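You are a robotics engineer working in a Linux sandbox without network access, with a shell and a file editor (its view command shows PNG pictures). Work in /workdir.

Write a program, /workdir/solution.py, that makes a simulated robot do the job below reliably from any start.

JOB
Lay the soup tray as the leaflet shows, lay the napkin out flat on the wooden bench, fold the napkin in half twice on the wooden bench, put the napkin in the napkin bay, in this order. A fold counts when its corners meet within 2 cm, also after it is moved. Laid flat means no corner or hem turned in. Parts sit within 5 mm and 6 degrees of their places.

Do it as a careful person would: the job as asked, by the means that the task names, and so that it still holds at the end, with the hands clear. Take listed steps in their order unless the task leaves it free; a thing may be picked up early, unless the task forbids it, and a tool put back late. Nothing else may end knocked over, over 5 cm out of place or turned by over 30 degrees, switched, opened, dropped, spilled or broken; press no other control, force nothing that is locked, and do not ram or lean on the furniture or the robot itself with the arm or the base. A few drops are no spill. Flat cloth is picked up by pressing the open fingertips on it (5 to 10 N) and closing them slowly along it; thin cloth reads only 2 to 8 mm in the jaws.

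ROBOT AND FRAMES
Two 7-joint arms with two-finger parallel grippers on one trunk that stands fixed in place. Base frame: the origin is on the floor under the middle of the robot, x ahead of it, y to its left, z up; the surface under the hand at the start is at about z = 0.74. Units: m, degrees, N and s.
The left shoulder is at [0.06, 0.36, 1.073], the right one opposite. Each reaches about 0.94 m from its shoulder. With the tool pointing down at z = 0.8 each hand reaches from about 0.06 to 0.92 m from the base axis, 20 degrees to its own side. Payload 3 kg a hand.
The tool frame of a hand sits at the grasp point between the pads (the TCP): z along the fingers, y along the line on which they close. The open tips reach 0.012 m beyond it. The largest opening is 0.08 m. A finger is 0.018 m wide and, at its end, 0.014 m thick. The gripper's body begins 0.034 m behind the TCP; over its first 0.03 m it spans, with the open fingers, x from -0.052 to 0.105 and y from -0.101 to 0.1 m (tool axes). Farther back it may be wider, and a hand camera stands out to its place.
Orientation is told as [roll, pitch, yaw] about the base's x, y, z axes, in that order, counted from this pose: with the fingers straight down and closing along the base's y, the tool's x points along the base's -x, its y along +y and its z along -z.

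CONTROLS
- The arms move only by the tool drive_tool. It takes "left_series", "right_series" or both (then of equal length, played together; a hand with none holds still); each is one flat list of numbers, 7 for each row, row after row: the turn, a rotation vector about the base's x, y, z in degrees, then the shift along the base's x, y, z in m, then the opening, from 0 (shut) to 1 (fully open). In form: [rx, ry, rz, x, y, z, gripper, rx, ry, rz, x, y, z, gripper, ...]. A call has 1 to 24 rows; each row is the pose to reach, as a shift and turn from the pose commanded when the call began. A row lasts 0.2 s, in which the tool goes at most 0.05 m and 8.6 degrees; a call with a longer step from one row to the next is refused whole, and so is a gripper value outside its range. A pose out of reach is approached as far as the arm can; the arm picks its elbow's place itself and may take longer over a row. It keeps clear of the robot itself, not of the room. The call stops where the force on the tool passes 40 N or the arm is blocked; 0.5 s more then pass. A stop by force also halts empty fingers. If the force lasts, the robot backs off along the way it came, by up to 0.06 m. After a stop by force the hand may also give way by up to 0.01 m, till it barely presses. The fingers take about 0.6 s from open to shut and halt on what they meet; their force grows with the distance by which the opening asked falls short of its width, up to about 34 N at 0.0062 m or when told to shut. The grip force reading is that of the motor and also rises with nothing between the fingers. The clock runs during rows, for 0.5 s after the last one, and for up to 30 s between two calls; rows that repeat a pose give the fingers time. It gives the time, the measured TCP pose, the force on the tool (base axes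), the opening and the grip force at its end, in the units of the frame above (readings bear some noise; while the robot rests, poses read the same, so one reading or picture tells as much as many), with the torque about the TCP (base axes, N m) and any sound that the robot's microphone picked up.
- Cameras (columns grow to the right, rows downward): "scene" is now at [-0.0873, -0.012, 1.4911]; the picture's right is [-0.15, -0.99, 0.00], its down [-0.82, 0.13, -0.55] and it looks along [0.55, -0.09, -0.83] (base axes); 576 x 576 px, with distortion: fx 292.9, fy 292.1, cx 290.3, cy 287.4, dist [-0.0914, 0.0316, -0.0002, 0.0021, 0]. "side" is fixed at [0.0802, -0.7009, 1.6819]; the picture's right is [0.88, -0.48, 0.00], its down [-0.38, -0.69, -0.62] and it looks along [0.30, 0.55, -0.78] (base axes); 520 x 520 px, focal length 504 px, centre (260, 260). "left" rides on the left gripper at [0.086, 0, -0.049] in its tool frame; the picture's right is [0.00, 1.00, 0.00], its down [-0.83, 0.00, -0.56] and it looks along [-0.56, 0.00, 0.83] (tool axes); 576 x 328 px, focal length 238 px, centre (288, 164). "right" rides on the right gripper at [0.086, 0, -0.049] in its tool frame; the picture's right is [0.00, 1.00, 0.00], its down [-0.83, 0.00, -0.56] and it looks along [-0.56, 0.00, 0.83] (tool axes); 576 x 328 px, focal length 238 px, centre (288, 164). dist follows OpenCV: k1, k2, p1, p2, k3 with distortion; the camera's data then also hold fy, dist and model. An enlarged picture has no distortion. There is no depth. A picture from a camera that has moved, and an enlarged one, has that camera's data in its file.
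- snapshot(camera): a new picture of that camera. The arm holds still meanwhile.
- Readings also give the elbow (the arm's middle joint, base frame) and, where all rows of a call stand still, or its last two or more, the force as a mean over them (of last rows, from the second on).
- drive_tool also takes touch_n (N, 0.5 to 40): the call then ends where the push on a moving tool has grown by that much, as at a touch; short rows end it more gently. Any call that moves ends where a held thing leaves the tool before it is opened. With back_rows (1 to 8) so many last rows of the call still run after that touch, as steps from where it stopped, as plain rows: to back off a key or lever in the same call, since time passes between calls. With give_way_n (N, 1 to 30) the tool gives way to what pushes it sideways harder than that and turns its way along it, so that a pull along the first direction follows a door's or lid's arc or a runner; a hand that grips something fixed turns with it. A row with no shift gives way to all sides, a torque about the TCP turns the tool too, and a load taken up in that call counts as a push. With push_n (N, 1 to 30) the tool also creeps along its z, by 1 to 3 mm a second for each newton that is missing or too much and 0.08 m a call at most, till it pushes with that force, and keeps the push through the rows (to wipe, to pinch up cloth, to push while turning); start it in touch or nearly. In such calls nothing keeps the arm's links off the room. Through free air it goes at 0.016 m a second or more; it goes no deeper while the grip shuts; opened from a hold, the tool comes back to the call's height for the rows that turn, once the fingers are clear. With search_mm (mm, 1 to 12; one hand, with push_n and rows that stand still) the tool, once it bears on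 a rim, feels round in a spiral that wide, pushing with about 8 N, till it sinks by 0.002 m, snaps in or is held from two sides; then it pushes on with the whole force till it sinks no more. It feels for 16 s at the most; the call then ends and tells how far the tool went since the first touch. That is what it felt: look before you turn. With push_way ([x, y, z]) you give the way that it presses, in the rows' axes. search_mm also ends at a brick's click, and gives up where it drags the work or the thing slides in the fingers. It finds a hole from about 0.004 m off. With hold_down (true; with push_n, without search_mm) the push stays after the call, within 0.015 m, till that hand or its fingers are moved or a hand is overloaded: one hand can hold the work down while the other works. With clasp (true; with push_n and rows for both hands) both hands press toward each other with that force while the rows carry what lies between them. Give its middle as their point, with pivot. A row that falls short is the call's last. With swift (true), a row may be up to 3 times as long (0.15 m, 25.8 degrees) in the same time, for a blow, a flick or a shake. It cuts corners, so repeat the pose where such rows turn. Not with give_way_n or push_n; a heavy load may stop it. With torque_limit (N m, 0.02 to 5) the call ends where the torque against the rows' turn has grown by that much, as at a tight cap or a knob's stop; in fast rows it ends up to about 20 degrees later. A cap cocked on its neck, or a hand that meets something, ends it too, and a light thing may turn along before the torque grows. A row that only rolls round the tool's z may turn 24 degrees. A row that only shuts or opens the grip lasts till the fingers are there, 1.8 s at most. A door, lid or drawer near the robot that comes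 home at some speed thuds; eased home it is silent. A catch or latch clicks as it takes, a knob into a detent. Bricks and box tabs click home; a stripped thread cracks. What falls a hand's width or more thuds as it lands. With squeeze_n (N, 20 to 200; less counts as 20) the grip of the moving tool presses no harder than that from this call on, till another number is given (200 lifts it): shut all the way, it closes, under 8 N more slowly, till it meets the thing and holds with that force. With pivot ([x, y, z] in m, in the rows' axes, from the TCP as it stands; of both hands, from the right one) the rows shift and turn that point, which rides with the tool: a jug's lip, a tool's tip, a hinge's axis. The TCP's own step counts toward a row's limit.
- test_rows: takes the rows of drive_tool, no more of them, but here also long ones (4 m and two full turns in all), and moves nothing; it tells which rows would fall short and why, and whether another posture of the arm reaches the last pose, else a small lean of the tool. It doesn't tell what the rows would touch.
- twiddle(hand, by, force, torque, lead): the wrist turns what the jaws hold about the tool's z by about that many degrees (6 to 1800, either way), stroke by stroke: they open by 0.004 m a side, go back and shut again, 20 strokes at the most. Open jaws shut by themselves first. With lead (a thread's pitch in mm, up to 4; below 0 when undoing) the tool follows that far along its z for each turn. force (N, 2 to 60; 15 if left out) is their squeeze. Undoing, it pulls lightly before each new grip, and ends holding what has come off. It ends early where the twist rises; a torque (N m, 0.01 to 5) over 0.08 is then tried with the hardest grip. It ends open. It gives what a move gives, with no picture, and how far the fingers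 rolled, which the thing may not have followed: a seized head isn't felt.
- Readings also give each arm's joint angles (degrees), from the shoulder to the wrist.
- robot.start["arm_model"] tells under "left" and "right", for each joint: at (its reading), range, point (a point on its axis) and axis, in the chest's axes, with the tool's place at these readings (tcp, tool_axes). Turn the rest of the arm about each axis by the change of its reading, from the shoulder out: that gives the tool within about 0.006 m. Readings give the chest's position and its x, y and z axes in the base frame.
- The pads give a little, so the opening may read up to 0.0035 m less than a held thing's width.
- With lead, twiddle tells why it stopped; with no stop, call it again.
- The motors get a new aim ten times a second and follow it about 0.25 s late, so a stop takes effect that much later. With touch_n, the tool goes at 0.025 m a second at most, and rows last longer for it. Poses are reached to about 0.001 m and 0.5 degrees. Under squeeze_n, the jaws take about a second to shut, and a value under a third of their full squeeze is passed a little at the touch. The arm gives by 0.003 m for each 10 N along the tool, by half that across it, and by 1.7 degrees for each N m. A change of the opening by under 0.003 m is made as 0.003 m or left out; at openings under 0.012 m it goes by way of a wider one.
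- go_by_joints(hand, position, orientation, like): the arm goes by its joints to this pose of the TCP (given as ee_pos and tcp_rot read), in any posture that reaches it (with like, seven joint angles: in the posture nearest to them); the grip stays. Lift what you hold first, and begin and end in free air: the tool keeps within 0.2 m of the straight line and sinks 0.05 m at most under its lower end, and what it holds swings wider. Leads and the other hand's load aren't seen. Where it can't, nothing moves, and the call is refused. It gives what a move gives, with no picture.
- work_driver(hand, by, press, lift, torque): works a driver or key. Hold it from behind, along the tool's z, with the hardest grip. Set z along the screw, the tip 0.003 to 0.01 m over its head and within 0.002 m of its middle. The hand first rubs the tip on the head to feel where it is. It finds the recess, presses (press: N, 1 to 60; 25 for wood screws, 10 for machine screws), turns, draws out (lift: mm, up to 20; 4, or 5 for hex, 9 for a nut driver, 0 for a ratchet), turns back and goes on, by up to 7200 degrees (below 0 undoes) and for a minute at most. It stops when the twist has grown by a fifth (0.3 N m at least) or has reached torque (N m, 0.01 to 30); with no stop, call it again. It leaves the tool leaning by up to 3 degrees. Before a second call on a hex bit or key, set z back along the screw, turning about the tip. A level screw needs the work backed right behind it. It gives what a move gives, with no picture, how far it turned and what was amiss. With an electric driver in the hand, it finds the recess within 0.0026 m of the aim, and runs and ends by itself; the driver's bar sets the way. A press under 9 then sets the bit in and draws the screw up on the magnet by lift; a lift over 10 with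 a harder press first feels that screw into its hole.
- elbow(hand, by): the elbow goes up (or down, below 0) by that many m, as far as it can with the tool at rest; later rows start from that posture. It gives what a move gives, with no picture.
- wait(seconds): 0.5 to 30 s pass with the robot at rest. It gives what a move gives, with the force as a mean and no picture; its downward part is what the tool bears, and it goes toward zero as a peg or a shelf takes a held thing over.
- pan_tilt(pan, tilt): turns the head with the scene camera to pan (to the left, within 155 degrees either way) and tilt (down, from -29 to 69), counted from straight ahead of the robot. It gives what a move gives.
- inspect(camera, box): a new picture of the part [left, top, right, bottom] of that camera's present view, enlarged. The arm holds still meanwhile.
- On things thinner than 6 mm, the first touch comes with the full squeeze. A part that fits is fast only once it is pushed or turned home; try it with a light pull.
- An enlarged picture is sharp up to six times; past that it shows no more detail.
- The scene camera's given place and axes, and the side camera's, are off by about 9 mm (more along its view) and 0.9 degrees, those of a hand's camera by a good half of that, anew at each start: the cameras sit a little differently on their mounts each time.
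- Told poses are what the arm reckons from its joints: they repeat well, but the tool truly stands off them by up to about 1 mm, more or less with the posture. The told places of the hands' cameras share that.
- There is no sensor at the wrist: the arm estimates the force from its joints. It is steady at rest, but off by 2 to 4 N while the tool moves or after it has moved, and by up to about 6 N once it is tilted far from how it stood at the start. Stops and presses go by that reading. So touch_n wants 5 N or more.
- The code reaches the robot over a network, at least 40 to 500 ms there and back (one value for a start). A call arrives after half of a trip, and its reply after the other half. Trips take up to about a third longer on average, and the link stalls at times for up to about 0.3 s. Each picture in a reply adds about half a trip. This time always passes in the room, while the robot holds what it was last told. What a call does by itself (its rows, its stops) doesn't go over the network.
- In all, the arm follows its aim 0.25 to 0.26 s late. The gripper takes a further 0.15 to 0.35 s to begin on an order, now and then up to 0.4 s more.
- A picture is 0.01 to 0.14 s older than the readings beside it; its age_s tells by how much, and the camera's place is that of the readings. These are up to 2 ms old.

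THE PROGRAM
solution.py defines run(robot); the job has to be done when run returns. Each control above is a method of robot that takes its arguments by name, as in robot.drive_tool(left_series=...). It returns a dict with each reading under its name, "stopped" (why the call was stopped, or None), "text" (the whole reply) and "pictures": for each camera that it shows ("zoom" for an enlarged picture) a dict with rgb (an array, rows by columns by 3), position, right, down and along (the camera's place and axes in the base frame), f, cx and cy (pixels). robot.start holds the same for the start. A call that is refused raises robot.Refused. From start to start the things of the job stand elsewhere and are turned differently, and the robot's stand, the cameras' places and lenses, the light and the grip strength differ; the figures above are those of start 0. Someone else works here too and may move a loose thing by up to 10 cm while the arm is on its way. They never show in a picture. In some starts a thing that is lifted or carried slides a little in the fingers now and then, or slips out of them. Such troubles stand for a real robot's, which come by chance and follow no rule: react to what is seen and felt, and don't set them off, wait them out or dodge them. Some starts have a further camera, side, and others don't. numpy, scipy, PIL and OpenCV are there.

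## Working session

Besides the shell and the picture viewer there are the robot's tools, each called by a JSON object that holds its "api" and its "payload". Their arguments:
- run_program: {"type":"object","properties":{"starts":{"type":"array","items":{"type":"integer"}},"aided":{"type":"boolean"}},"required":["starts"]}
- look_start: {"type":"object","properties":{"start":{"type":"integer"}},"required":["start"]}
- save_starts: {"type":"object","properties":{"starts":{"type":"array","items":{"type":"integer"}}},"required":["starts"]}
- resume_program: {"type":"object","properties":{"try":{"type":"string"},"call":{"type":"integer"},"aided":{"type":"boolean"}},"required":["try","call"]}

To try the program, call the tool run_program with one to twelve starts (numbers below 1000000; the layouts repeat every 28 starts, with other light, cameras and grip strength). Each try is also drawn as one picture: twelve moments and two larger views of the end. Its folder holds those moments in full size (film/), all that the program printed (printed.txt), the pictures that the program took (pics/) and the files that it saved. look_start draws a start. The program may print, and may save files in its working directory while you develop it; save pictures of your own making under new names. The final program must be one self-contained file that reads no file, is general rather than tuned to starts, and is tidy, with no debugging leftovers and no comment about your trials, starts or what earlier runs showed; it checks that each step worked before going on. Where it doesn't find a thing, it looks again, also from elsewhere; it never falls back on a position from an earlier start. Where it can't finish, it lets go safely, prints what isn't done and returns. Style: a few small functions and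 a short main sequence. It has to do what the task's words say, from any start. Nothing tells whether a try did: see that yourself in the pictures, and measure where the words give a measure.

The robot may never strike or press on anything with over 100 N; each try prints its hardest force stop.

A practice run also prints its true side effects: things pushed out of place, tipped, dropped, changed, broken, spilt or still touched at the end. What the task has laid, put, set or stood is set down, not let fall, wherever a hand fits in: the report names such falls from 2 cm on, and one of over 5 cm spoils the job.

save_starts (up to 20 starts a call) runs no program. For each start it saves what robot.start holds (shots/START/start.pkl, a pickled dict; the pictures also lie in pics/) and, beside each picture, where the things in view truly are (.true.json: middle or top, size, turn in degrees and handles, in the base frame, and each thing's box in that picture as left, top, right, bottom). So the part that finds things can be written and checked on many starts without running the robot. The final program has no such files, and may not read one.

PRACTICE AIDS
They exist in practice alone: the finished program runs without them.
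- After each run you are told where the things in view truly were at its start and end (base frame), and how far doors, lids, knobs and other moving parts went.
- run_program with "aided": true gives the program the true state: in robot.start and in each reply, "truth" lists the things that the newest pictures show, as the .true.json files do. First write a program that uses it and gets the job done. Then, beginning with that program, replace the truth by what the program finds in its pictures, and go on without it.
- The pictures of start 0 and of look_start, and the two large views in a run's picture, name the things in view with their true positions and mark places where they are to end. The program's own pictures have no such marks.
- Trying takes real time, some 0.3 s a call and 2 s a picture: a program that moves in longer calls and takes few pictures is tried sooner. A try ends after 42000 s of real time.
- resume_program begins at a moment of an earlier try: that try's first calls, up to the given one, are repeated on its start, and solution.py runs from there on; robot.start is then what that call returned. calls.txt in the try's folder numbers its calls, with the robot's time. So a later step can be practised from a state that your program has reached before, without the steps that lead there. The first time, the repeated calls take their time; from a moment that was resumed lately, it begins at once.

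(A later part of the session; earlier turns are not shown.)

```bash
cd /workdir && cat part/30_tray.py part/40_ware.py part/45_find.py
```

```text
# ---------------------------------------------------------------- the tray

FLOOR = BENCH + 0.006
RING_HEIGHT = 0.0043
RINGS = {"dish 1": (-0.120, 0.100, 0.0213), "dish 2": (-0.045, 0.100, 0.0213), "dish 3": (0.030, 0.100, 0.0213),
         "shaker": (0.118, 0.110, 0.0183), "coaster": (0.105, 0.028, 0.0303), "stand": (0.100, -0.082, 0.0465)}
WALLS = [(-0.165, -0.15, -0.1587, 0.15, 0.016), (0.1587, -0.15, 0.165, 0.15, 0.016),
         (-0.165, -0.15, 0.165, -0.1437, 0.016), (-0.165, 0.1437, 0.165, 0.15, 0.016),
         (0.034, -0.15, 0.040, 0.055, 0.013), (-0.165, 0.049, 0.040, 0.055, 0.013)]
BAY = np.array([-0.0625, -0.0475])


def tray_edges():
    """Rows of x, y, the normal out of the dark wood, and its height, in the tray's frame."""
    rows = []
    for (x, y, radius), a in itertools.product(RINGS.values(), range(0, 360, 12)):
        n = towards(a)
        rows += [[*([x, y] + radius * n), *-n, RING_HEIGHT], [*([x, y] + (radius + 0.0042) * n), *n, RING_HEIGHT]]
    for (x0, y0, x1, y1, height), s in itertools.product(WALLS, np.linspace(0.08, 0.92, 24)):
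        x, y = x0 + s * (x1 - x0), y0 + s * (y1 - y0)
        rows += [[x0, y, -1, 0, height], [x1, y, 1, 0, height]] if x1 - x0 < y1 - y0 else \
                [[x, y0, 0, -1, height], [x, y1, 0, 1, height]]
    return np.array(rows)


TRAY_EDGES = tray_edges()


def on_tray(tray, xy):
    """A place in the tray's frame, in the base frame; tray is (x, y, yaw)."""
    return np.asarray(xy)[..., :2] @ turn(UP, tray[2])[:2, :2].T + tray[:2]


def in_tray(tray, xy):
    return (np.asarray(xy)[..., :2] - tray[:2]) @ turn(UP, tray[2])[:2, :2]


def tray_outline(tray, view, model):
    """Walls that face the camera end at the floor, the others at their top."""
    xy = on_tray(tray, model)
    outward = np.c_[on_tray([0, 0, tray[2]], model[:, 2:4]), np.zeros(len(xy))]
    hidden = ((view.eye[:2] - xy) * outward[:, :2]).sum(1) < 0
    return np.c_[xy, FLOOR + model[:, 4] * hidden], np.cross(UP, outward), outward


def fit_tray(tray, views, mount=None, reaches=(0.008, 0.004, 0.002), model=TRAY_EDGES, slack=(0.02, 0.02, 5)):
    """Refine the tray's pose, and the camera's mount if given. Returns both and the share of edges that fit."""
    guess = np.r_[tray, [] if mount is None else mount]
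    slack = np.r_[slack, [0.01] * (len(guess) - 3)]

    def misses(x):
        if mount is not None:
            for view in views:
                view.remount(x[3:])
        return [e.misses(tray_outline(x, e.view, model)[0]) for e in edges]

    def residuals(x):
        return np.concatenate([m * e.weight for m, e in zip(misses(x), edges)] + [(x - guess) / slack])

    x = guess
    for reach in reaches:
        edges = [Edges(v, *tray_outline(x, v, model), reach, darker_inside) for v in views]
        x = least_squares(residuals, x, loss="soft_l1", f_scale=0.4, x_scale=slack, max_nfev=8).x
        fits = np.concatenate([((abs(m) < 1.5) * e.weight)[e.shown] for m, e in zip(misses(x), edges)])
    return x[:3], x[3:], fits.sum() / max(len(fits), 40)


def ground(view, image, z, corner, size, pitch):
    """The image as seen from straight above on the plane z; rows run along x, columns along y."""
    x, y = np.meshgrid(*(corner[k] + pitch * np.arange(size[k]) for k in (0, 1)), indexing="ij")
    return view.sample(image, view.project(np.dstack([x, y, np.full_like(x, z)])))


def search_tray(view):
    """The pose at which thin dark lines match the tray's rings and walls best."""
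    pitch, corner = 0.003, np.array([0.0, -0.8])
    grey = np.log(ground(view, view.smooth.mean(2), FLOOR + 0.005, corner, (360, 520), pitch) + 10)
    lines = np.minimum(cv2.morphologyEx(grey, cv2.MORPH_BLACKHAT, np.ones((7, 7))), 0.5)
    lines = cv2.GaussianBlur(lines, (0, 0), 1.0)
    best = (-np.inf,)
    for yaw in range(0, 360, 3):
        stencil = np.zeros((161, 161), np.float32)
        cells = np.round(on_tray([0, 0, yaw], TRAY_EDGES) / pitch).astype(int) + 80
        np.add.at(stencil, tuple(cells.T), 1)
        _, score, _, (j, i) = cv2.minMaxLoc(cv2.filter2D(lines, -1, stencil - cv2.GaussianBlur(stencil, (0, 0), 5),
                                                         borderType=cv2.BORDER_CONSTANT))
        best = max(best, (score, *(corner + pitch * np.array([i, j])), yaw))
    return np.array(best[1:])


def wood_tint(view, tray):
    """By how much the bench round the tray differs from the tint that the view takes for wood."""
    around = box((-0.3, -0.3, 0), (0.3, 0.3, 0), 0.01)
    around = around[np.abs(around[:, :2]).max(1) > 0.18]
    points = np.c_[on_tray(tray, around), np.full(len(around), BENCH)]
    pixels = view.project(points[view.sees(points)])
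    return np.median(view.sample(view.tint, pixels)[view.sample(view.light, pixels) > -0.6], axis=0)


def leaflet_points(poses, across, up):
    """Points of the leaflet's sloping face, across from its middle and up from its foot, for rows of x, y, yaw."""
    ahead = towards(poses[:, 2]).T[:, None]
    xy = poses[:, None, :2] + 0.484 * up[:, None] * ahead + across[:, None] * ahead[..., ::-1] * [-1, 1]
    return np.dstack([xy, np.broadcast_to(BENCH + 0.875 * up, xy.shape[:2])])


def search_leaflet(views):
    """The middle of the leaflet's foot and the way it leans, where its foot and sides lie on edges best."""
    s = np.linspace(0.04, 0.96, 12)
    best = np.array([0.7, -0.05, 0.0])
    for spans, pitch, gap in (((0.2, 0.4, 24), (0.008, 0.008, 3), 0.007), ((0.01, 0.01, 4), (0.002, 0.002, 1), 0.003)):
        rims = [(np.r_[0.42 * s - 0.21, np.repeat([-0.21 - d, 0.21 + d], 12)], np.r_[np.full(12, -d), 0.2 * s, 0.2 * s])
                for d in (-gap, gap)]
        poses = best + np.array(list(itertools.product(*(np.arange(-a, a + b / 2, b) for a, b in zip(spans, pitch)))))
        scores = np.zeros((len(poses), 3))
        for view in views:
            colours = np.dstack([3 * view.tint.sum(2), view.light, view.free]).astype(np.float32)
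            for chunk in np.array_split(np.arange(len(poses)), len(poses) // 8000 + 1):
                inner, outer = (view.sample(colours, view.project(leaflet_points(poses[chunk], *rim))) for rim in rims)
                step = np.clip(outer - inner, -0.3, 0.3) * inner[..., 2:] * outer[..., 2:]
                step *= ramp(inner[..., :1], 0.3, -0.1)
                scores[chunk] += np.linalg.norm(step[..., :2].reshape(-1, 3, 12, 2).mean(2), axis=2)
        best = poses[np.sqrt(scores).sum(1).argmax()]
    return best


# ---------------------------------------------------------------- the tableware

class Shape:
    """A turned piece, given by its cross-section (radius, height in mm), from the foot round to the inside."""

    def __init__(self, section, inner_edges=False, mouth=0):
        corners = np.array(section) / 1000
        self.radius, self.height = corners.max(0)
        self.inner_edges, self.mouth = inner_edges, mouth / 1000
        self.section = np.vstack([np.linspace(a, b, int(np.linalg.norm(b - a) / 0.006) + 1, endpoint=False)
                                  for a, b in zip(corners, corners[1:])] + [corners[-1:]])
        self.ring = np.c_[towards(np.arange(0, 360, 7.5)).T, np.zeros(48)]
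        radii, heights = self.section.T[:, :, None, None]
        self.skin = radii * self.ring + (heights - self.height / 2) * UP
        self.round = np.broadcast_to(np.cross(UP, self.ring), self.skin.shape)
        self.slope = unit(np.diff(self.skin, axis=0))
        self.normal = np.cross(self.round[1:], self.slope)
        self.sharp = (self.normal[1:] * self.normal[:-1]).sum(-1) < 0.3
        self.solid = cv2.fillPoly(np.zeros((300, 240), np.uint8), [np.int32(corners * 4000 + [0, 4])], 1)
        self.solid = cv2.erode(self.solid, np.ones((3, 3)))

    def holds(self, points):
        rows = np.clip((points[..., 2] + self.height / 2) * 4000 + 4.5, 0, 299).astype(int)
        return self.solid[rows, np.minimum(np.hypot(points[..., 0], points[..., 1]) * 4000 + 0.5, 239).astype(int)] > 0

    def outline(self, eye):
        """Points, tangents and outward directions of the edges seen from eye, all in the piece's frame."""
        front = ((eye - self.skin[:-1]) * self.normal).sum(-1) > 0
        rims = (front[1:] != front[:-1]) | (self.sharp & front[1:] & self.inner_edges)
        flanks = front != np.roll(front, 1, axis=1)
        points = np.vstack([self.skin[1:-1][rims], (self.skin[1:] + self.skin[:-1])[flanks] / 2])
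        tangents = np.vstack([self.round[1:-1][rims], self.slope[flanks]])
        outward = np.vstack([(self.normal[1:] + self.normal[:-1])[rims], self.normal[flanks]])
        sight = np.arange(0.003, 2.2 * self.radius, 0.002)[:, None] * unit(eye - points)[:, None]
        seen = ~self.holds(points[:, None] + sight).any(1)
        if not self.inner_edges:
            seen &= ((outward * points)[:, :2].sum(1) > 0) & ~self.holds(points[:, None] - sight).any(1)
        return points[seen], tangents[seen], outward[seen]

    def opening(self):
        """The same for the edge of a vessel's dark mouth."""
        return self.mouth * self.ring + (self.height / 2 - 0.001) * UP, self.round[0], self.ring


SHAPES = {
    "coaster": Shape([(0, 0), (28.2, 0), (28.7, 15), (24.5, 15), (24, 10), (0, 10)], inner_edges=True),
    "stand": Shape([(0, 0), (44.2, 0), (45.5, 24), (38.6, 24), (37.2, 4), (0, 4)], inner_edges=True),
    "bowl": Shape([(0, 0), (28.5, 0), (31, 8), (33.5, 15), (42.5, 30), (47.6, 41), (50.3, 52), (51, 59), (49.5, 62),
                   (48, 60), (47, 48), (39, 31), (27, 10), (0, 6)], mouth=48),
    "lid": Shape([(0, 0), (42, 0), (42, 6), (51.4, 6), (51.8, 9), (30, 18), (9, 23), (9, 30), (13, 30), (13, 40),
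                  (11, 42), (0, 42)]),
    "dish": Shape([(0, 0), (16.2, 0), (20, 9), (23.3, 20), (24.4, 29), (24.2, 33), (23.2, 34), (22, 32), (20.5, 18),
                   (14, 5), (0, 5)], mouth=22.2),
    "shaker": Shape([(0, 0), (15.5, 0), (16.7, 1.5), (16.8, 38), (13, 48), (12.6, 56), (10.5, 58), (0, 58)]),
    "tumbler": Shape([(0, 0), (20.5, 0), (23.5, 9), (25.7, 25), (26.2, 50), (25.6, 68), (25, 72), (23.5, 71),
                      (23, 25), (18, 6), (0, 6)], mouth=24.2),
}


class Piece:
    """A piece of tableware: the middle of its axis, and the axis from its foot to its top."""

    def __init__(self, kind, middle, axis=UP):
        self.kind, self.shape, self.middle, self.axis = kind, SHAPES[kind], np.array(middle), unit(np.array(axis))
        self.axes = swing(UP, self.axis)

    def place(self, points):
        return points @ self.axes.T + self.middle

    def level(self, height):
        """The point of the axis that far above the foot."""
        return self.middle + (height - self.shape.height / 2) * self.axis

    def skin(self):
        return self.place(self.shape.skin[:, ::2].reshape(-1, 3))

    def tilt(self):
        return angle(self.axis, UP)

    def lowest(self):
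        return self.skin()[:, 2].min()

    def moved(self, position, rotation):
        """The piece as given in a frame with this pose, in the frame outside it."""
        return Piece(self.kind, rotation @ self.middle + position, rotation @ self.axis)

    def within(self, position, rotation):
        return Piece(self.kind, (self.middle - position) @ rotation, self.axis @ rotation)

    def nudged(self, x):
        return Piece(self.kind, self.middle + x[:3], self.axes @ [x[3], x[4], 1])


SLIDING = (0.004, 0.004, 1e-4, 1e-3, 1e-3)


def colour_of(kind, view):
    """How much each pixel has the colour of this kind of piece, from 0 to 1."""
    red, yellow, light = view.tint[..., 0], view.tint[..., 1], view.light
    pale = ramp(red + yellow, -0.15, -0.35)
    if kind == "tumbler":
        share = ramp(red, 0.2, 0.35)
    elif kind == "coaster":
        share = ramp(red - 0.3 * yellow, 0.03, 0.09) * ramp(red, 0.35, 0.25) * ramp(light, -1.2, -0.8)
    elif kind == "stand":
        share = ramp(yellow - 0.5 * red, 0.06, 0.15) * ramp(yellow, 0.52, 0.42) * ramp(light, -1.3, -0.9)
    elif kind == "shaker":
        share = pale * ramp(light, -0.5, -0.1)
    else:
        share = np.maximum(ramp(light, -0.7, -1.2) * ramp(red - 0.4 * yellow, 0.22, 0.1), pale * ramp(light, -0.1, -0.5))
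    return share.astype(np.float32)


def piece_edges(piece, view, reach):
    """Pairs of points in the piece's frame and the edges found for them. Glossy flanks count for less."""
    shape, eye = piece.shape, (view.eye - piece.middle) @ piece.axes
    lines = [(shape.outline(eye), darker_inside if piece.kind in ("bowl", "lid", "dish") else any_change)]
    if shape.mouth and unit(eye - shape.height / 2 * UP)[2] > 0.25:
        lines.append((shape.opening(), much_darker_inside))
    pairs = []
    for (points, tangents, outward), contrast in lines:
        edges = Edges(view, piece.place(points), tangents @ piece.axes.T, outward @ piece.axes.T, reach, contrast)
        edges.trust = np.where((points[:, 2] < shape.height / 2 - 0.009) & (shape.mouth > 0), 0.5, 1.0)
        pairs.append((points, edges))
    return pairs


def robust_step(misses, weights, x, slack, tolerance):
    """The x that makes the weighted misses small, far ones counting for little, and stays within about slack of zero."""
    first = misses(x)
    slopes = np.array([(misses(x + step) - first) / 1e-4 for step in 1e-4 * np.eye(len(x))]).T
    hold, change = 1 / np.square(slack), np.zeros(len(x))
    for _ in range(6):
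        w = weights / (1 + ((first + slopes @ change) / tolerance) ** 2)
        change = -np.linalg.solve(slopes.T @ (w[:, None] * slopes) + np.diag(hold), slopes.T @ (w * first) + hold * x)
    return x + change


def fit_piece(guess, views, slack=(0.01, 0.01, 0.005, 0.2, 0.2), reaches=(0.008, 0.005, 0.003, 0.002)):
    """Move the piece onto its edges in the views; slack is how far each of place and tilt may give.

    The result's match is the share of its outline that lies on an edge.
    """
    def misses(x):
        moved = guess.nudged(x)
        return np.concatenate([e.misses(moved.place(points)) / e.view.scale(guess.middle) for points, e in found])

    views = [view for view in views if view.sample(np.ones_like(view.free), view.project(guess.skin())).mean() > 0.3]
    x, match = np.zeros(5), 0.0
    for reach in reaches if views else ():
        found = [pair for view in views for pair in piece_edges(guess.nudged(x), view, reach)]
        weight, trust, shown = (np.concatenate([getattr(e, name) for _, e in found]) for name in ("weight", "trust", "shown"))
        x = robust_step(misses, (weight * trust) ** 2 * len(views) / max(len(weight), 30) / 1.5e-4 ** 2, x, slack, reach / 2.5)
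        match = (ramp(abs(misses(x)), 0.0016, 0.0006) * weight).sum() / max(shown.sum(), 30)
    piece = guess.nudged(x)
    piece.match = match
    return piece


def coloured_share(piece, views):
    """The share of the piece's pixels that have its colour, less that of the pixels round it."""
    shares = []
    for view in views:
        inside = view.cover(piece.skin()) & view.free
        around = view.cover(piece.skin(), 4) & ~view.cover(piece.skin(), 1) & view.free
        if inside.sum() > 30 and around.any():
            colour = colour_of(piece.kind, view)
            shares.append(colour[inside > 0].mean() - 0.5 * (piece.kind != "stand") * colour[around > 0].mean())
    return np.mean(shares) if shares else 0.0


def likely_spots(kind, views, middle, size, count):
    """The places on the bench where a round patch of this kind's colour shows in all views."""
    shape, pitch = SHAPES[kind], 0.003
    radius = {"shaker": 0.012, "stand": 0.0385}.get(kind, shape.radius)
    height = {"lid": 0.018, "shaker": 0.05}.get(kind, 0.8 * shape.height + 0.007)
    rings = np.hypot(*np.mgrid[-22:23, -22:23]) * pitch
    disc, rim = rings < radius, (rings > radius) & (rings < radius + 0.008)
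    corner, cells = np.asarray(middle[:2]) - size / 2, (int(size / pitch),) * 2
    spots = []
    for z in (height, 0.02) if kind in ("shaker", "tumbler") else (height,):
        total, seen = 0, 0
        for view in views:
            colour = colour_of(kind, view) * (ramp(view.light, 0.3, -0.5) if kind == "stand" else 1)
            free = ground(view, view.free.astype(np.float32), BENCH + z, corner, cells, pitch)
            total, seen = total + free * ground(view, colour, BENCH + z, corner, cells, pitch), seen + free
        response = cv2.filter2D(total / np.maximum(seen, min(len(views), 1.5)), -1, disc / disc.sum() - 0.9 * rim / rim.sum())
        peaks = np.argwhere((response == cv2.dilate(response, np.ones((13, 13)))) & (response > 0.08))
        spots += [(response[i, j], *(corner + pitch * np.array([i, j]))) for i, j in peaks]
    return [np.array(spot[1:]) for spot in sorted(spots, reverse=True)[:count]]


def best_of(fits):
    return max(fits, key=lambda piece: piece.match - (piece.lowest() < BENCH - 0.007))


def fit_upright(kind, xy, levels, views):
    """The best fit of a piece that stands on one of these levels, near this place."""
    shifts = [(0, 0)] + [0.008 * towards(a) for a in range(0, 360, 90)] * SHAPES[kind].inner_edges
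    return best_of(fit_piece(Piece(kind, at(xy[:2] + shift, z + SHAPES[kind].height / 2)), views, (0.01, 0.01, *SLIDING[2:]))
                   for z in levels for shift in shifts)


def best_fit(kind, xy, levels, views):
    """The piece near this place: upright if that fits about as well as tilted or, the small ones, on its side."""
    upright = fit_upright(kind, xy, levels, views)
    fits = [fit_piece(upright, views)]
    if kind in ("dish", "shaker", "tumbler"):
        middle, rise = at(xy, levels[0] + 0.9 * SHAPES[kind].radius), 0.45 if kind == "dish" else 0.0
        fits += [fit_piece(Piece(kind, middle, at(towards(a), rise)), views) for a in range(0, 360, 45)]
    first = best_of(fits)
    shakes = [[0, 0, 0, *0.3 * towards(a)] for a in range(0, 360, 90)] + [[*d * first.axis, 0, 0] for d in (-0.008, 0, 0.008)]
    guesses = [first.nudged(np.array(x)) for x in shakes] + [Piece(kind, first.middle, -first.axis)] * int(first.tilt() > 45)
    piece = best_of(fit_piece(guess, views) for guess in guesses)
    if piece.tilt() < 30:
        upright = best_of([upright] + [fit_piece(Piece(kind, at(piece.middle, z + piece.shape.height / 2)), views, SLIDING) for z in levels])
        note("   upright", kind, upright.match / (piece.match + 1e-9), piece.tilt(), piece.match)  # DEV
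        if upright.match > 0.85 * piece.match or (piece.tilt() < 4 and np.linalg.norm(piece.middle - upright.middle) < 0.005):
            piece = upright
    piece.colour = coloured_share(piece, views)
    return piece


def convincing(piece):
    match, colour = {"dish": (0.5, 0.6), "lid": (0.6, 0.6), "shaker": (0.5, 0.12)}.get(piece.kind, (0.38, 0.5))
    return piece.match > match and piece.colour > colour and piece.lowest() > BENCH - 0.007


def search_pieces(kind, count, views, bench, middle, size):
    """Up to count further pieces of this kind in a square of the bench."""
    def free(xy):
        clear = (distance(xy, p.middle) > 0.7 * (p.shape.radius + SHAPES[kind].radius) for p in bench.pieces + found)
        return bench.room(xy) and all(clear)

    views, found = [view.without(bench.pieces) for view in views], []
    spots = [xy for xy in likely_spots(kind, views, middle, size, 20) if free(xy)][:count + 2]
    for piece in sorted((best_fit(kind, xy, bench.levels(xy), views) for xy in spots), key=lambda p: -p.match - 0.5 * p.colour):
        note_piece("candidate", piece)  # DEV
        if len(found) < count and convincing(piece) and piece.lowest() < BENCH + 0.025 and free(piece.middle):
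            found.append(piece)
    return found
```

```bash
cd /workdir && cat part/50_bench.py part/90_main.py
```

```text
# ---------------------------------------------------------------- the bench and what stands on it

CELL, CORNER, CELLS = 0.002, np.array([-0.1, -1.0]), (650, 950)
MARGINS = (0.004, 0.007, 0.011, 0.018)
COUNTS = {"lid": 1, "bowl": 1, "tumbler": 1, "stand": 1, "coaster": 1, "shaker": 1, "dish": 3}
WARE, REST = (0.48, -0.47), {"left": np.array([0.42, 0.56, 1.02]), "right": np.array([0.42, -0.56, 1.02])}


def cells(points):
    index = np.clip(np.rint((np.asarray(points)[..., :2] - CORNER) / CELL).astype(int), 0, np.subtract(CELLS, 1))
    return index[..., 0], index[..., 1]


def disc(radius):
    reach = int(radius / CELL + 0.5)
    return np.uint8(np.hypot(*np.mgrid[-reach:reach + 1, -reach:reach + 1]) <= radius / CELL + 0.3)


def tray_points(tray):
    tops = [box((x0, y0, height), (x1, y1, height), 0.003) for x0, y0, x1, y1, height in WALLS]
    points = np.vstack([*tops, box((-0.16, -0.145, 0), (0.16, 0.145, 0), 0.005), TRAY_EDGES[:, [0, 1, 4]]])
    return np.c_[on_tray(tray, points), FLOOR + points[:, 2]]


def leaflet_body(leaflet):
    """The leaflet's sloping face and the prop behind it."""
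    across, up, _ = box((-0.21, 0, 0), (0.21, 0.4, 0), 0.005).T
    points = leaflet_points(leaflet[None], across, up)[0]
    return np.c_[points[:, :2], np.minimum(points[:, 2], BENCH + 0.267)]


def moved_with(piece, before, after):
    """The piece after the tray under it has gone from one pose to the other."""
    return piece.within(at(before, 0), turn(UP, before[2])).moved(at(after, 0), turn(UP, after[2]))


class Relief:
    """The height of what stands on the bench, cell by cell, grown sideways by each of the margins."""

    def __init__(self, ground_heights, points):
        heights = ground_heights.copy()
        np.maximum.at(heights, cells(points), points[:, 2])
        self.grown = np.array([cv2.dilate(heights, disc(margin)) for margin in MARGINS])

    def rise(self, points):
        """For each margin, how far the points would have to rise to be clear."""
        return (self.grown[(slice(None), *cells(points))] - points[:, 2]).max(1)

    def crowding(self, points):
        return np.dot(self.rise(points) > -0.001, (20, 3, 1, 0.3))


class Bench:
    """Where everything was last seen, and the moves that keep clear of it. held is the piece in the right tool's frame."""

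    def __init__(self, arms):
        self.arms, self.tray, self.leaflet, self.held = arms, None, None, None
        self.pieces, self.vacated = [], []
        self.heights = np.full(CELLS, BENCH, np.float32)
        for shoulder in SHOULDER.values():
            cv2.circle(self.heights, tuple(int(k) for k in cells(shoulder)[::-1]), int(0.11 / CELL), 1.15, -1)

    def relief(self, without=None):
        points = [np.zeros((0, 3))] + [piece.skin() for piece in self.pieces if piece is not without]
        points += [] if self.tray is None else [tray_points(self.tray)]
        points += [] if self.leaflet is None else [leaflet_body(self.leaflet)]
        return Relief(self.heights, np.vstack(points))

    def room(self, xy):
        """Whether a piece can stand here, as far as the leaflet and the clutter go."""
        ahead, across = in_tray(self.leaflet, xy)
        return self.heights[cells(xy)] < BENCH + 0.02 and not (-0.005 < ahead < 0.25 and abs(across) < 0.21)

    def is_on_tray(self, xy):
        return np.all(abs(in_tray(self.tray, xy)) < [0.16, 0.145])

    def levels(self, xy):
        """The heights of what a piece may stand on here."""
        return (FLOOR,) if self.is_on_tray(xy) else (BENCH, BENCH + 0.01)

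    def route(self, hand, position, rotation):
        """Poses that lead up, across at the lowest safe height, and down to this pose."""
        relief, start = self.relief(), self.arms.pose(hand)
        solid = np.vstack([hand_points(self.arms.width(hand))] + ([self.held.skin()] if self.held and hand == "right" else []))
        yaws = [yaw_and_lean(hand, *pose)[0] for pose in (start, (position, rotation))]
        count = int(max(np.linalg.norm(position - start[0]) / 0.04, abs(yaws[1] - yaws[0]) / 6.5)) + 2
        straight = between(hand, start, (position, rotation), np.linspace(0, 1, count))
        level, way = BENCH, straight
        for _ in range(2):
            rises = [(p[2], relief.rise(solid @ r.T + p)[-1] + 0.015) for p, r in way]
            level = max([level] + [z + rise for z, rise in rises if rise > 0])
            way = [eased(hand, at(p, max(p[2], level)), r) for p, r in straight]
        return way[int(start[0][2] > level):] + [(position, rotation)] * int(position[2] < level)

    def travel(self, hand, position, rotation, opening=None):
        """Move over everything on the bench to this pose, or as near to it as the arm comes with ease."""
        for _ in range(2):
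            way = self.route(hand, position, rotation)
            stopped = self.arms.go(*({hand: (*pose, opening if k else None)} for k, pose in enumerate(way, len(way) == 1)))
            if not stopped or "left the tool" in stopped:
                return
            here, turned = self.arms.pose(hand)
            self.arms.go({hand: eased(hand, at(here, max(here[2], BENCH + 0.22)), turned)})
            self.arms.repose(hand, *eased(hand, at(position, max(position[2], BENCH + 0.24)), rotation))
        raise Unfinished(f"the {hand} arm cannot get to {np.round(position, 2)}")

    def rest(self, hand):
        self.travel(hand, REST[hand], tool(0), FULLY_OPEN)

    def look(self, hand):
        return self.arms.look(hand).without([self.held.moved(*self.arms.pose("right"))] if self.held else [])

    def view(self, hand, xy, span, yaw, slant, z=BENCH):
        self.travel(hand, *viewpoint(at(xy, z), span, yaw, slant), None if self.held else FULLY_OPEN)
        return self.look(hand)

    def set_tray(self, tray):
        """Take this for the tray's pose; what stands on it has gone along."""
        self.pieces = [moved_with(p, self.tray, tray) if self.is_on_tray(p.middle) else p for p in self.pieces]
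        self.tray = tray

    def find_tray(self):
        """Find the tray, and by it the right camera's true place on its mount and the colour of the bench's wood."""
        arms = self.arms
        for xy in ((0.45, -0.05), (0.45, -0.25), (0.45, 0.1), (0.38, -0.1)):
            overview = self.view("right", xy, 0.48, 0, 0)
            tray, _, quality = fit_tray(search_tray(overview), [overview])
            note("tray searched", tray, quality)  # DEV
            if quality > 0.3:
                self.set_tray(tray)
                views = [overview] + [self.view("right", tray, *how) for how in ((0.34, 100, 15), (0.26, -60, 20))]
                views = [view.without(self.pieces) for view in views]
                tray, mount, quality = fit_tray(tray, views, arms.mount["right"], (0.014, 0.01, 0.006, 0.003, 0.002))
                note_tray("tray", tray, quality, mount)  # DEV
                if quality > 0.5:
                    self.set_tray(tray)
                    arms.mount["right"], arms.wood["right"] = mount, arms.wood["right"] + wood_tint(overview, tray)
                    return
        raise Unfinished("the tray was not found")

    def follow_tray(self, view):
        """Bring the tray's pose up to date by this view, or seek the tray anew if it has been moved."""
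        tray, _, quality = fit_tray(self.tray, [view.without(self.pieces)], reaches=(0.005, 0.002, 0.001), slack=(0.002, 0.002, 0.3))
        note_tray("local", tray, quality)  # DEV
        if quality > 0.45:
            self.set_tray(tray)
        else:
            self.find_tray()

    def find_leaflet(self):
        self.leaflet = search_leaflet([self.view("right", (0.72, y), 0.5, yaw, 42) for y, yaw in ((-0.02, 0), (-0.2, 0))])
        note_leaflet(self.leaflet)  # DEV

    def note_clutter(self, views):
        """Enter the tableware's board and the cloth that lies about, both more yellow than the bench."""
        for yellow, z, top in ((0.14, 0.01, 0.01), (0.44, 0.03, 0.06)):
            seen = [ground(view, view.free, BENCH + z, CORNER, CELLS, CELL) for view in views]
            shown = [ground(view, view.free & (view.tint[..., 1] > yellow), BENCH + z, CORNER, CELLS, CELL) for view in views]
            patch = cv2.morphologyEx(np.uint8(sum(shown) > 0.6 * sum(seen)), cv2.MORPH_OPEN, disc(0.012))
            self.heights = np.maximum(self.heights, BENCH + top * patch.astype(np.float32))

    def missing(self):
        return {kind: count - have for kind, count in COUNTS.items() if (have := sum(p.kind == kind for p in self.pieces)) < count}

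    def find_pieces(self, near):
        """Look round this place, then over the rest of the bench, till every piece is found."""
        places = [(near, 0.42, 0), (near, 0.32, 35), (WARE, 0.42, 20), (self.tray, 0.42, 0), ((0.6, -0.55), 0.42, 0),
                  ((0.4, -0.65), 0.42, 0), ((0.45, 0.1), 0.42, 35)]
        for xy, span, yaw in places:
            if not self.missing():
                return
            views = [self.view("right", xy, span, yaw + a, slant) for a, slant in ((90, 25), (0, 0), (-70, 25))]
            self.note_clutter(views)
            for kind, count in self.missing().items():
                self.pieces += search_pieces(kind, count, views, self, xy, 1.6 * span)
        if self.missing():
            raise Unfinished("not found: " + ", ".join(self.missing()))

    def beside(self, piece):
        """The pieces but this one and those that it stands on or under."""
        return [other for other in self.pieces if distance(other.middle, piece.middle) > 0.02]

    def seen_again(self, piece, view):
        """The piece as this view shows it, or None if it is no longer about there."""
        view = view.without(self.beside(piece))
        fit = fit_piece(piece, [view], SLIDING, (0.005, 0.003, 0.002))
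        fit.colour = coloured_share(fit, [view])
        note_piece("again", fit, piece)  # DEV
        return fit if convincing(fit) and np.linalg.norm(fit.middle - piece.middle) < 0.012 else None

    def refresh(self, piece, view):
        """The piece as this view shows it; if it is gone, it is sought and None returned."""
        seen = self.seen_again(piece, view)
        if seen:
            self.pieces[self.pieces.index(piece)] = seen
        else:
            self.seek([piece])
        return seen

    def check_pieces(self, view, pieces):
        """Seek again those of these pieces that this view should show where they were, and does not."""
        self.seek([piece for piece in pieces
                   if view.without(self.beside(piece)).sees(piece.skin()).mean() > 0.7 and not self.seen_again(piece, view)])

    def measure(self, piece):
        """Fit the piece anew from three sides, or else seek it."""
        yaw = heading(piece.middle - SHOULDER["right"]) + 30
        views = [self.view("right", piece.middle, 0.24, yaw + a, 25, piece.middle[2]).without(self.beside(piece)) for a in (80, 0, -80)]
        fit = best_fit(piece.kind, piece.middle, [piece.lowest()], views)
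        note_piece("measured", fit, piece)  # DEV
        if convincing(fit):
            self.pieces[self.pieces.index(piece)] = fit
        else:
            self.seek([piece])

    def seek(self, gone):
        self.pieces = [piece for piece in self.pieces if piece not in gone]
        if gone:
            self.find_pieces(gone[0].middle)


# ---------------------------------------------------------------- the job

def run(robot):
    bench = Bench(Arms(robot))
    try:
        bench.rest("left")
        bench.find_tray()
        bench.find_leaflet()
        bench.find_pieces(WARE)
        lay_tray(bench)
    except Unfinished as trouble:
        print("Not done:", trouble)
    bench.rest("right")
```

```bash
cd /workdir && cat part/60_laying.py; cat dev/hooks.py dev/lib.py build.py mk.sh
```

```text
# ---------------------------------------------------------------- laying the tray

# The width of what the pads hold of each piece, and where they may hold it: how high above the foot, how far off the axis.
WIDTHS = {"coaster": 0.058, "stand": 0.007, "bowl": 0.007, "lid": 0.026, "dish": 0.051, "shaker": 0.034, "tumbler": 0.055}
HOLDS = {"coaster": [(0.0135, 0), (0.016, 0)], "stand": [(0.021, 0.0415), (0.021, -0.0415)], "bowl": [(0.053, 0.048), (0.053, -0.048)],
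         "lid": [(0.036, 0)], "dish": [(0.028, 0)], "shaker": [(0.030, 0), (0.020, 0)], "tumbler": [(0.055, 0), (0.040, 0)]}
BOWL_WALL_SLOPE = 5
# The leaflet's steps: the piece, the ring that it goes in or over, and the height of its foot above the tray's floor.
LAYING = [("coaster", "coaster", 0), ("stand", "stand", 0), ("bowl", "stand", 0.0045), ("lid", "stand", 0.0605),
          ("dish", "dish 1", 0), ("dish", "dish 2", 0), ("dish", "dish 3", 0), ("shaker", "shaker", 0), ("tumbler", "coaster", 0.010)]


def place_of(bench, step):
    """The piece as it is to stand: over its ring, drawn a little towards what it stands on."""
    kind, ring, height = step
    middle = on_tray(bench.tray, RINGS[ring])
    below = [p.middle[:2] for p in bench.pieces if p.kind != kind and p.lowest() < FLOOR + height and distance(p.middle, middle) < 0.005]
    return Piece(kind, at(np.mean([middle] + below[-1:], axis=0), FLOOR + height + SHAPES[kind].height / 2))


def is_in_place(piece, place):
    return piece.kind == place.kind and np.linalg.norm(piece.middle - place.middle) < 0.004 and piece.tilt() < 4.5


def grip_pose(piece, hold, lean, spin):
    """The tool's pose with its pads on the piece, turned by spin round its axis and by lean round the closing line."""
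    height, offset = hold
    level = piece.axes @ tool(spin)
    rotation = level @ turn([1, 0, 0], np.sign(offset) * BOWL_WALL_SLOPE * (piece.kind == "bowl")) @ turn([0, 1, 0], lean)
    return piece.level(height) + offset * level[:, 1] - 0.005 * rotation[:, 2], rotation


def best_spin(relief, piece, hold, lean, play):
    """The cost, pose and opening of the best way round to hold the piece like this."""
    best = (np.inf, None, None)
    for spin in range(0, 360, 6):
        position, rotation = grip_pose(piece, hold, lean, spin)
        slope, steep = abs(angle(rotation[:, 1], UP) - 90), angle(rotation[:, 2], -UP)
        if slope < 20 and steep < 52:
            effort = max(strain("right", position + height * UP, rotation) for height in (0, 0.02))
            for gap in play:
                opening = min(WIDTHS[piece.kind] + gap, FULLY_OPEN)
                cost = relief.crowding(hand_points(opening) @ rotation.T + position) + (play[0] - gap) / 0.008
                cost += 2 * effort ** 2 + 20 * (effort > 1) + slope / 8 + (steep / 30) ** 2
                cost += abs(np.subtract(*yaw_and_lean("right", position, rotation)[:2])) / 300
                best = min(best, (cost, (position, rotation), opening), key=lambda option: option[0])
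    return best


def plan_move(bench, piece, places, leans):
    """The cheapest way to take the piece to one of these (cost, place): cost, grip, opening, place and last pose."""
    relief, holds, best = bench.relief(without=piece), HOLDS[piece.kind], (40,)
    grips = [(*best_spin(relief, piece, hold, lean, (0.018, 0.010)), hold, lean) for hold in holds for lean in leans]
    for cost, grip, opening, hold, lean in sorted(grips, key=lambda option: option[0]):
        cost += hold[0] != holds[0][0]
        for extra, place in places:
            if cost + extra < best[0]:
                more, pose, _ = best_spin(relief, place, hold, lean, (0.009,))
                best = min(best, (cost + extra + more, grip, opening, place, pose), key=lambda plan: plan[0])
    return best


def spare_places(bench, piece):
    """Free places, each with its cost, where the piece can be stood up, stood up all but a little, or laid down anew."""
    relief, places = bench.relief(without=piece), []
    for spot in [*bench.vacated, at(on_tray(bench.tray, BAY), FLOOR)]:
        axes = [(0, UP)] + [(tip / 6, turn(at(towards(a), 0), tip) @ UP) for tip in (8, 16) for a in range(0, 360, 45)]
        axes += [(9, turn(UP, a) @ piece.axis) for a in range(0, 360, 45) if distance(piece.middle, spot) > 0.05]
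        for cost, axis in axes:
            place = Piece(piece.kind, spot, axis)
            place = Piece(piece.kind, spot + (spot[2] - place.lowest()) * UP, axis)
            if relief.rise(place.skin() + 0.005 * UP)[2] < 0:
                places.append((cost, place))
    return sorted(places, key=lambda option: option[0])


def choose_move(bench, piece, place):
    plan = plan_move(bench, piece, [(0, place)], range(-36, 37, 6) if piece.tilt() > 30 else (0, -12, 12, -24, 24))
    if plan[0] > 12:
        plan = min(plan, plan_move(bench, piece, spare_places(bench, piece), range(-132, 133, 12)), key=lambda plan: plan[0])
    note("plan", piece.kind, plan[0], plan[1:] and (plan[1][0], yaw_and_lean("right", *plan[1]), plan[2], plan[3].middle, plan[3].tilt(), yaw_and_lean("right", *plan[4])))  # DEV
    if plan[0] > 20:
        raise Unfinished(f"there is no room to take hold of the {piece.kind}")
    return plan[1:]


def close_view(bench, piece, rotation):
    """Look at the piece from close by, with the hand turned as for the grip."""
    yaw = yaw_and_lean("right", piece.middle, rotation)[0]
    span = 0.13 + piece.shape.radius
    poses = [viewpoint(piece.middle, span, yaw, slant) for slant in (25, 15, 35, 5, 45)]
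    relief = bench.relief()
    pose = min(poses, key=lambda pose: max(stretch("right", *pose), 0.75) + relief.crowding(hand_points(FULLY_OPEN) @ pose[1].T + pose[0]))
    lift = max(0, relief.rise(hand_points(FULLY_OPEN) @ pose[1].T + pose[0])[-1] + 0.016)
    bench.travel("right", pose[0] + lift * UP, pose[1], FULLY_OPEN)
    return bench.arms.look("right")


def descend(arms, hand, position, rotation, beyond=0.0):
    """Go gently down to this pose, or till something is touched. Returns how far above it the tool stopped."""
    arms.go({hand: (position - beyond * UP, rotation)}, step=0.002 if beyond else 0.005, touch_n=7)
    return arms.pose(hand)[0][2] - position[2]


def has_hold(arms, kind):
    return abs(arms.width("right") - WIDTHS[kind] + 0.001) < min(0.006, 0.6 * WIDTHS[kind])


def let_go(arms, opening):
    """Open the fingers and draw them up clear of the piece."""
    position, rotation = arms.pose("right")
    arms.go({"right": (position, rotation, opening)}, rows=2, hold=2)
    arms.go({"right": (position + 0.025 * unit(UP - (UP @ rotation[:, 1]) * rotation[:, 1]), rotation)}, step=0.015)


def pick(bench, piece, grip, opening):
    """Take hold of the piece, and tell whether that worked."""
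    arms, (position, rotation) = bench.arms, grip
    way_in = unit(UP - (UP @ rotation[:, 1]) * rotation[:, 1])
    depth = (piece.skin() @ way_in).max() - position @ way_in + 0.02
    bench.travel("right", *eased("right", position + (depth + 0.015) * way_in, rotation), opening)
    arms.go({"right": (position + 0.02 * way_in, rotation, opening)}, step=0.02, touch_n=8)
    if not arms.is_at("right", position + 0.02 * way_in, rotation) or descend(arms, "right", position, rotation) > 0.005:
        let_go(arms, opening)
        return False
    held = piece.within(position + rotation @ ((arms.pose("right")[0] - position) @ rotation * [1, 0, 1]), rotation)
    arms.go({"right": (None, None, WIDTHS[piece.kind] + 0.004)})
    arms.shut(["right"])
    note("gripped", piece.kind, arms.width("right"), arms.state["right_grip_force"])  # DEV
    if not has_hold(arms, piece.kind):
        let_go(arms, opening)
        return False
    bench.pieces.remove(piece)
    bench.held = held
    if piece.kind == "lid" and piece.tilt() < 1 and not bench.is_on_tray(piece.middle):
        bench.vacated.append(piece.level(0))
    return True


def pose_for(held, place, rotation):
    """The tool's pose, turned about like this, that has the held piece in this place."""
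    rotation = swing(rotation @ held.axis, place.axis) @ rotation
    return place.middle - rotation @ held.middle, rotation


def put(bench, place, rotation):
    """Carry the held piece to its place, by the tray as seen on arrival, and set it down.

    Returns the piece as it should stand now, or None if it was lost, and whether it went all the way down.
    """
    arms, held, goes_on_tray = bench.arms, bench.held, bench.is_on_tray(place.middle)
    for _ in range(3):
        position, rotation = pose_for(held, place, rotation)
        bench.travel("right", *eased("right", position + 0.06 * UP, rotation))
        before = bench.tray
        if goes_on_tray and has_hold(arms, held.kind):
            bench.follow_tray(bench.look("right"))
            place = moved_with(place, before, bench.tray)
        if not has_hold(arms, held.kind):
            bench.held = None
            return None, False
        if distance(before, bench.tray) < 0.01:
            break
    position, rotation = pose_for(held, place, rotation)
    arms.go({"right": (position + 0.025 * UP, rotation)}, step=0.02, hold=1, touch_n=8)
    short = descend(arms, "right", position, rotation, 0.004)
    note("set down", held.kind, short, arms.pose("right")[0] - position)  # DEV
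    bench.held, lost = None, not has_hold(arms, held.kind)
    let_go(arms, min(WIDTHS[held.kind] + 0.009, FULLY_OPEN))
    if 1 < place.tilt() < 30:
        return Piece(place.kind, at(place.level(0), place.lowest() + place.shape.height / 2)), False
    return place, abs(short) < 0.0025 and place.tilt() < 1 and not lost


def move_piece(bench, piece, place):
    """One try at taking the piece to its place. Afterwards the bench knows where it is."""
    grip, *_ = choose_move(bench, piece, place)
    piece = bench.refresh(piece, close_view(bench, piece, grip[1]))
    if not piece:
        return
    grip, opening, target, (_, rotation) = choose_move(bench, piece, place)
    if not pick(bench, piece, grip, opening):
        return bench.measure(piece)
    placed, seated = put(bench, target, rotation)
    if not placed:
        return bench.find_pieces((bench.arms.pose("right")[0] + piece.middle) / 2)
    bench.pieces.append(placed)
    seen = seated and bench.seen_again(placed, close_view(bench, placed, rotation))
    if seen and distance(seen.middle, placed.middle) < 0.003:
        bench.pieces[-1] = seen
    else:
        bench.measure(placed)


def lay_piece(bench, step):
    """One step of the leaflet, tried till the piece is seen in its place."""
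    def nearest():
        earlier = [place_of(bench, other) for other in LAYING[:LAYING.index(step)] if other[0] == step[0]]
        loose = [p for p in bench.pieces if p.kind == step[0] and all(distance(p.middle, q.middle) > 0.015 for q in earlier)]
        return min(loose, key=lambda piece: distance(piece.middle, place_of(bench, step).middle))

    for _ in range(6):
        if is_in_place(nearest(), place_of(bench, step)):
            return
        bench.check_pieces(bench.view("right", nearest().middle, 0.33, 20, 5), [p for p in bench.pieces if not bench.is_on_tray(p.middle)])
        move_piece(bench, nearest(), place_of(bench, step))
    raise Unfinished(f"the {step[0]} could not be put in its place")


def lay_tray(bench):
    for step in LAYING:
        lay_piece(bench, step)


# ---- dev hooks
import time as _time, pickle as _pickle, os as _os
np.set_printoptions(suppress=True, precision=4, linewidth=200)
_KIND={'straw bowl stand':'stand','clay soup bowl':'bowl','soup bowl lid':'lid','sauce dish':'dish','cork coaster':'coaster','red clay tumbler':'tumbler','salt shaker':'shaker'}
_D={'log':None,'truth':[],'n':0,'t0':_time.time(),'sim':0,'calls':0}
def _fmt(x):
    if isinstance(x,(float,np.floating)): return '%.4g'%x
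    if isinstance(x,(tuple,list)): return '('+' '.join(_fmt(y) for y in x)+')'
    if isinstance(x,np.ndarray): return '['+' '.join(_fmt(y) for y in np.round(x.astype(float),4).ravel())+']'
    return str(x)
def note(*a):
    line=' '.join(_fmt(x) for x in a)
    if _os.environ.get('OFFLINE'):
        if _os.environ['OFFLINE']=='1': print(line)
        return
    if _D['log'] is None: _D['log']=open('log.txt','a')
    _D['log'].write(line+'\n'); _D['log'].flush()
def note_move(arms,path,origin,options):
    s=arms.state; _D['sim']=s['time_s']
    note('  go t=%.1f r=%d'%(s['time_s'],_time.time()-_D['t0']),s['stopped'] or '',options or '',*[(h[0],np.array(s[h+'_ee_pos']),np.array(s[h+'_tcp_rot']),'err',round(1000*np.linalg.norm(s[h+'_ee_pos']-origin[h][0]),1),np.array(s[h+'_contact_force']),s[h+'_gripper_width'],s[h+'_grip_force']) for h in path])
def note_view(arms,hand,reply,view):
    _D['n']+=1; _D['truth']=reply.get('truth') or []
    note('  view',_D['n'],hand,np.array(arms.state[hand+'_joint angles']))
    pic=dict(view.picture); pic['rgb']=cv2.imencode('.png',pic['rgb'])[1]
    pic.update(tcp=arms.pose(hand),width=arms.width(hand),mount=arms.mount[hand],wood=arms.wood[hand],truth=_D['truth'],hand=hand)
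    _pickle.dump(pic,open('view%03d.pkl'%_D['n'],'wb'))
def _true(piece):
    T=[t for t in _D['truth'] if _KIND.get(t['name'])==piece.kind]
    if not T: return ''
    t=min(T,key=lambda t:distance(t['centre'],piece.middle))
    return 'true err %s tilt %s'%(_fmt(((piece.middle-t['centre'])*1000).round(1)),t['tilt'])
def note_piece(tag,piece,before=None):
    note(' ',tag,piece.kind,piece.middle,'tilt %.1f m %.2f c %.2f'%(piece.tilt(),piece.match,getattr(piece,'colour',-1)),'' if before is None else ('moved',((piece.middle-before.middle)*1000).round(1)),_true(piece))
def note_tray(tag,tray,quality,mount=None):
    T=[t for t in _D['truth'] if t['name']=='soup tray']
    note(' ',tag,tray,'q %.2f'%quality,'' if mount is None else np.r_[np.degrees(mount[:3]),mount[3:]*1000].round(2),T and (T[0]['centre'],T[0]['yaw']))
def note_leaflet(L):
    T=[t for t in _D['truth'] if 'leaflet' in t['name']]
    note('  leaflet',L,T and L-np.r_[T[0]['centre'][:2]-.0965*towards(T[0]['yaw']+90),T[0]['yaw']+90])
def note_held(arms,held,seen):
    s=seen.within(*arms.pose('right')); T=[t for t in _D['truth'] if _KIND.get(t['name'])==held.kind]
    p,R=arms.pose('right')
    tr=T and ((min((np.array(t['centre']) for t in T),key=lambda c:distance(c,seen.middle))-p)@R-held.middle)*1000
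    note('  held',held.kind,'seen-model',((s.middle-held.middle)*1000).round(1),'turn %.1f m %.2f'%(angle(s.axis,held.axis),seen.match),'true-model',tr if len(T)==0 else tr.round(1))
import sys,glob,time,pickle,os; sys.path.insert(0,'/workdir/tools')
os.environ.setdefault('OFFLINE','1')
from data import load,bgr
from mont import mont
from truth import truth
_src=''.join(open(f).read() for f in sorted(glob.glob('/workdir/part/*.py')))+open('/workdir/dev/hooks.py').read()
open('/tmp/_all.py','w').write(_src)
exec(compile(_src,'/tmp/_all.py','exec'))
DEV=_D
def dots(im,uv,col=(0,255,0),r=10):
    for u in np.clip(uv,-100,2000): cv2.circle(im,(int((u[0]-.5)*16),int((u[1]-.5)*16)),r,col,-1,cv2.LINE_AA,4)
KIND=_KIND
def rundir(run): return glob.glob('/workdir/runs/%s*'%run)[0]
def getview(run,n):
    c=pickle.load(open('%s/view%03d.pkl'%(rundir(run),n),'rb')); c['rgb']=cv2.imdecode(c['rgb'],1)
    v=View(c,c['mount'],c['wood']); p,R=c['tcp']; DEV['truth']=c['truth']
    for f in fingers(c['width']): v.free&=~v.cover(f@R.T+p,7)
    return v
"""python build.py [final] [extra.py]: join part/*.py into solution.py"""
import glob,sys
src=''.join(open(f).read() for f in sorted(glob.glob('/workdir/part/*.py')))
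if 'final' in sys.argv: src=''.join(l for l in src.splitlines(True) if not l.rstrip().endswith('# DEV'))
else:
    src+=open('/workdir/dev/hooks.py').read()
    for f in sys.argv[1:]: src+='\n\n'+open(f).read()
compile(src,'solution.py','exec'); open('/workdir/solution.py','w').write(src); print(len(src.splitlines()),'lines')
cat src/exp_base.py src/e_common.py src/e_pin.py src/e_two.py src/e_edge.py src/e_view.py > solution.py; cat >> solution.py
```

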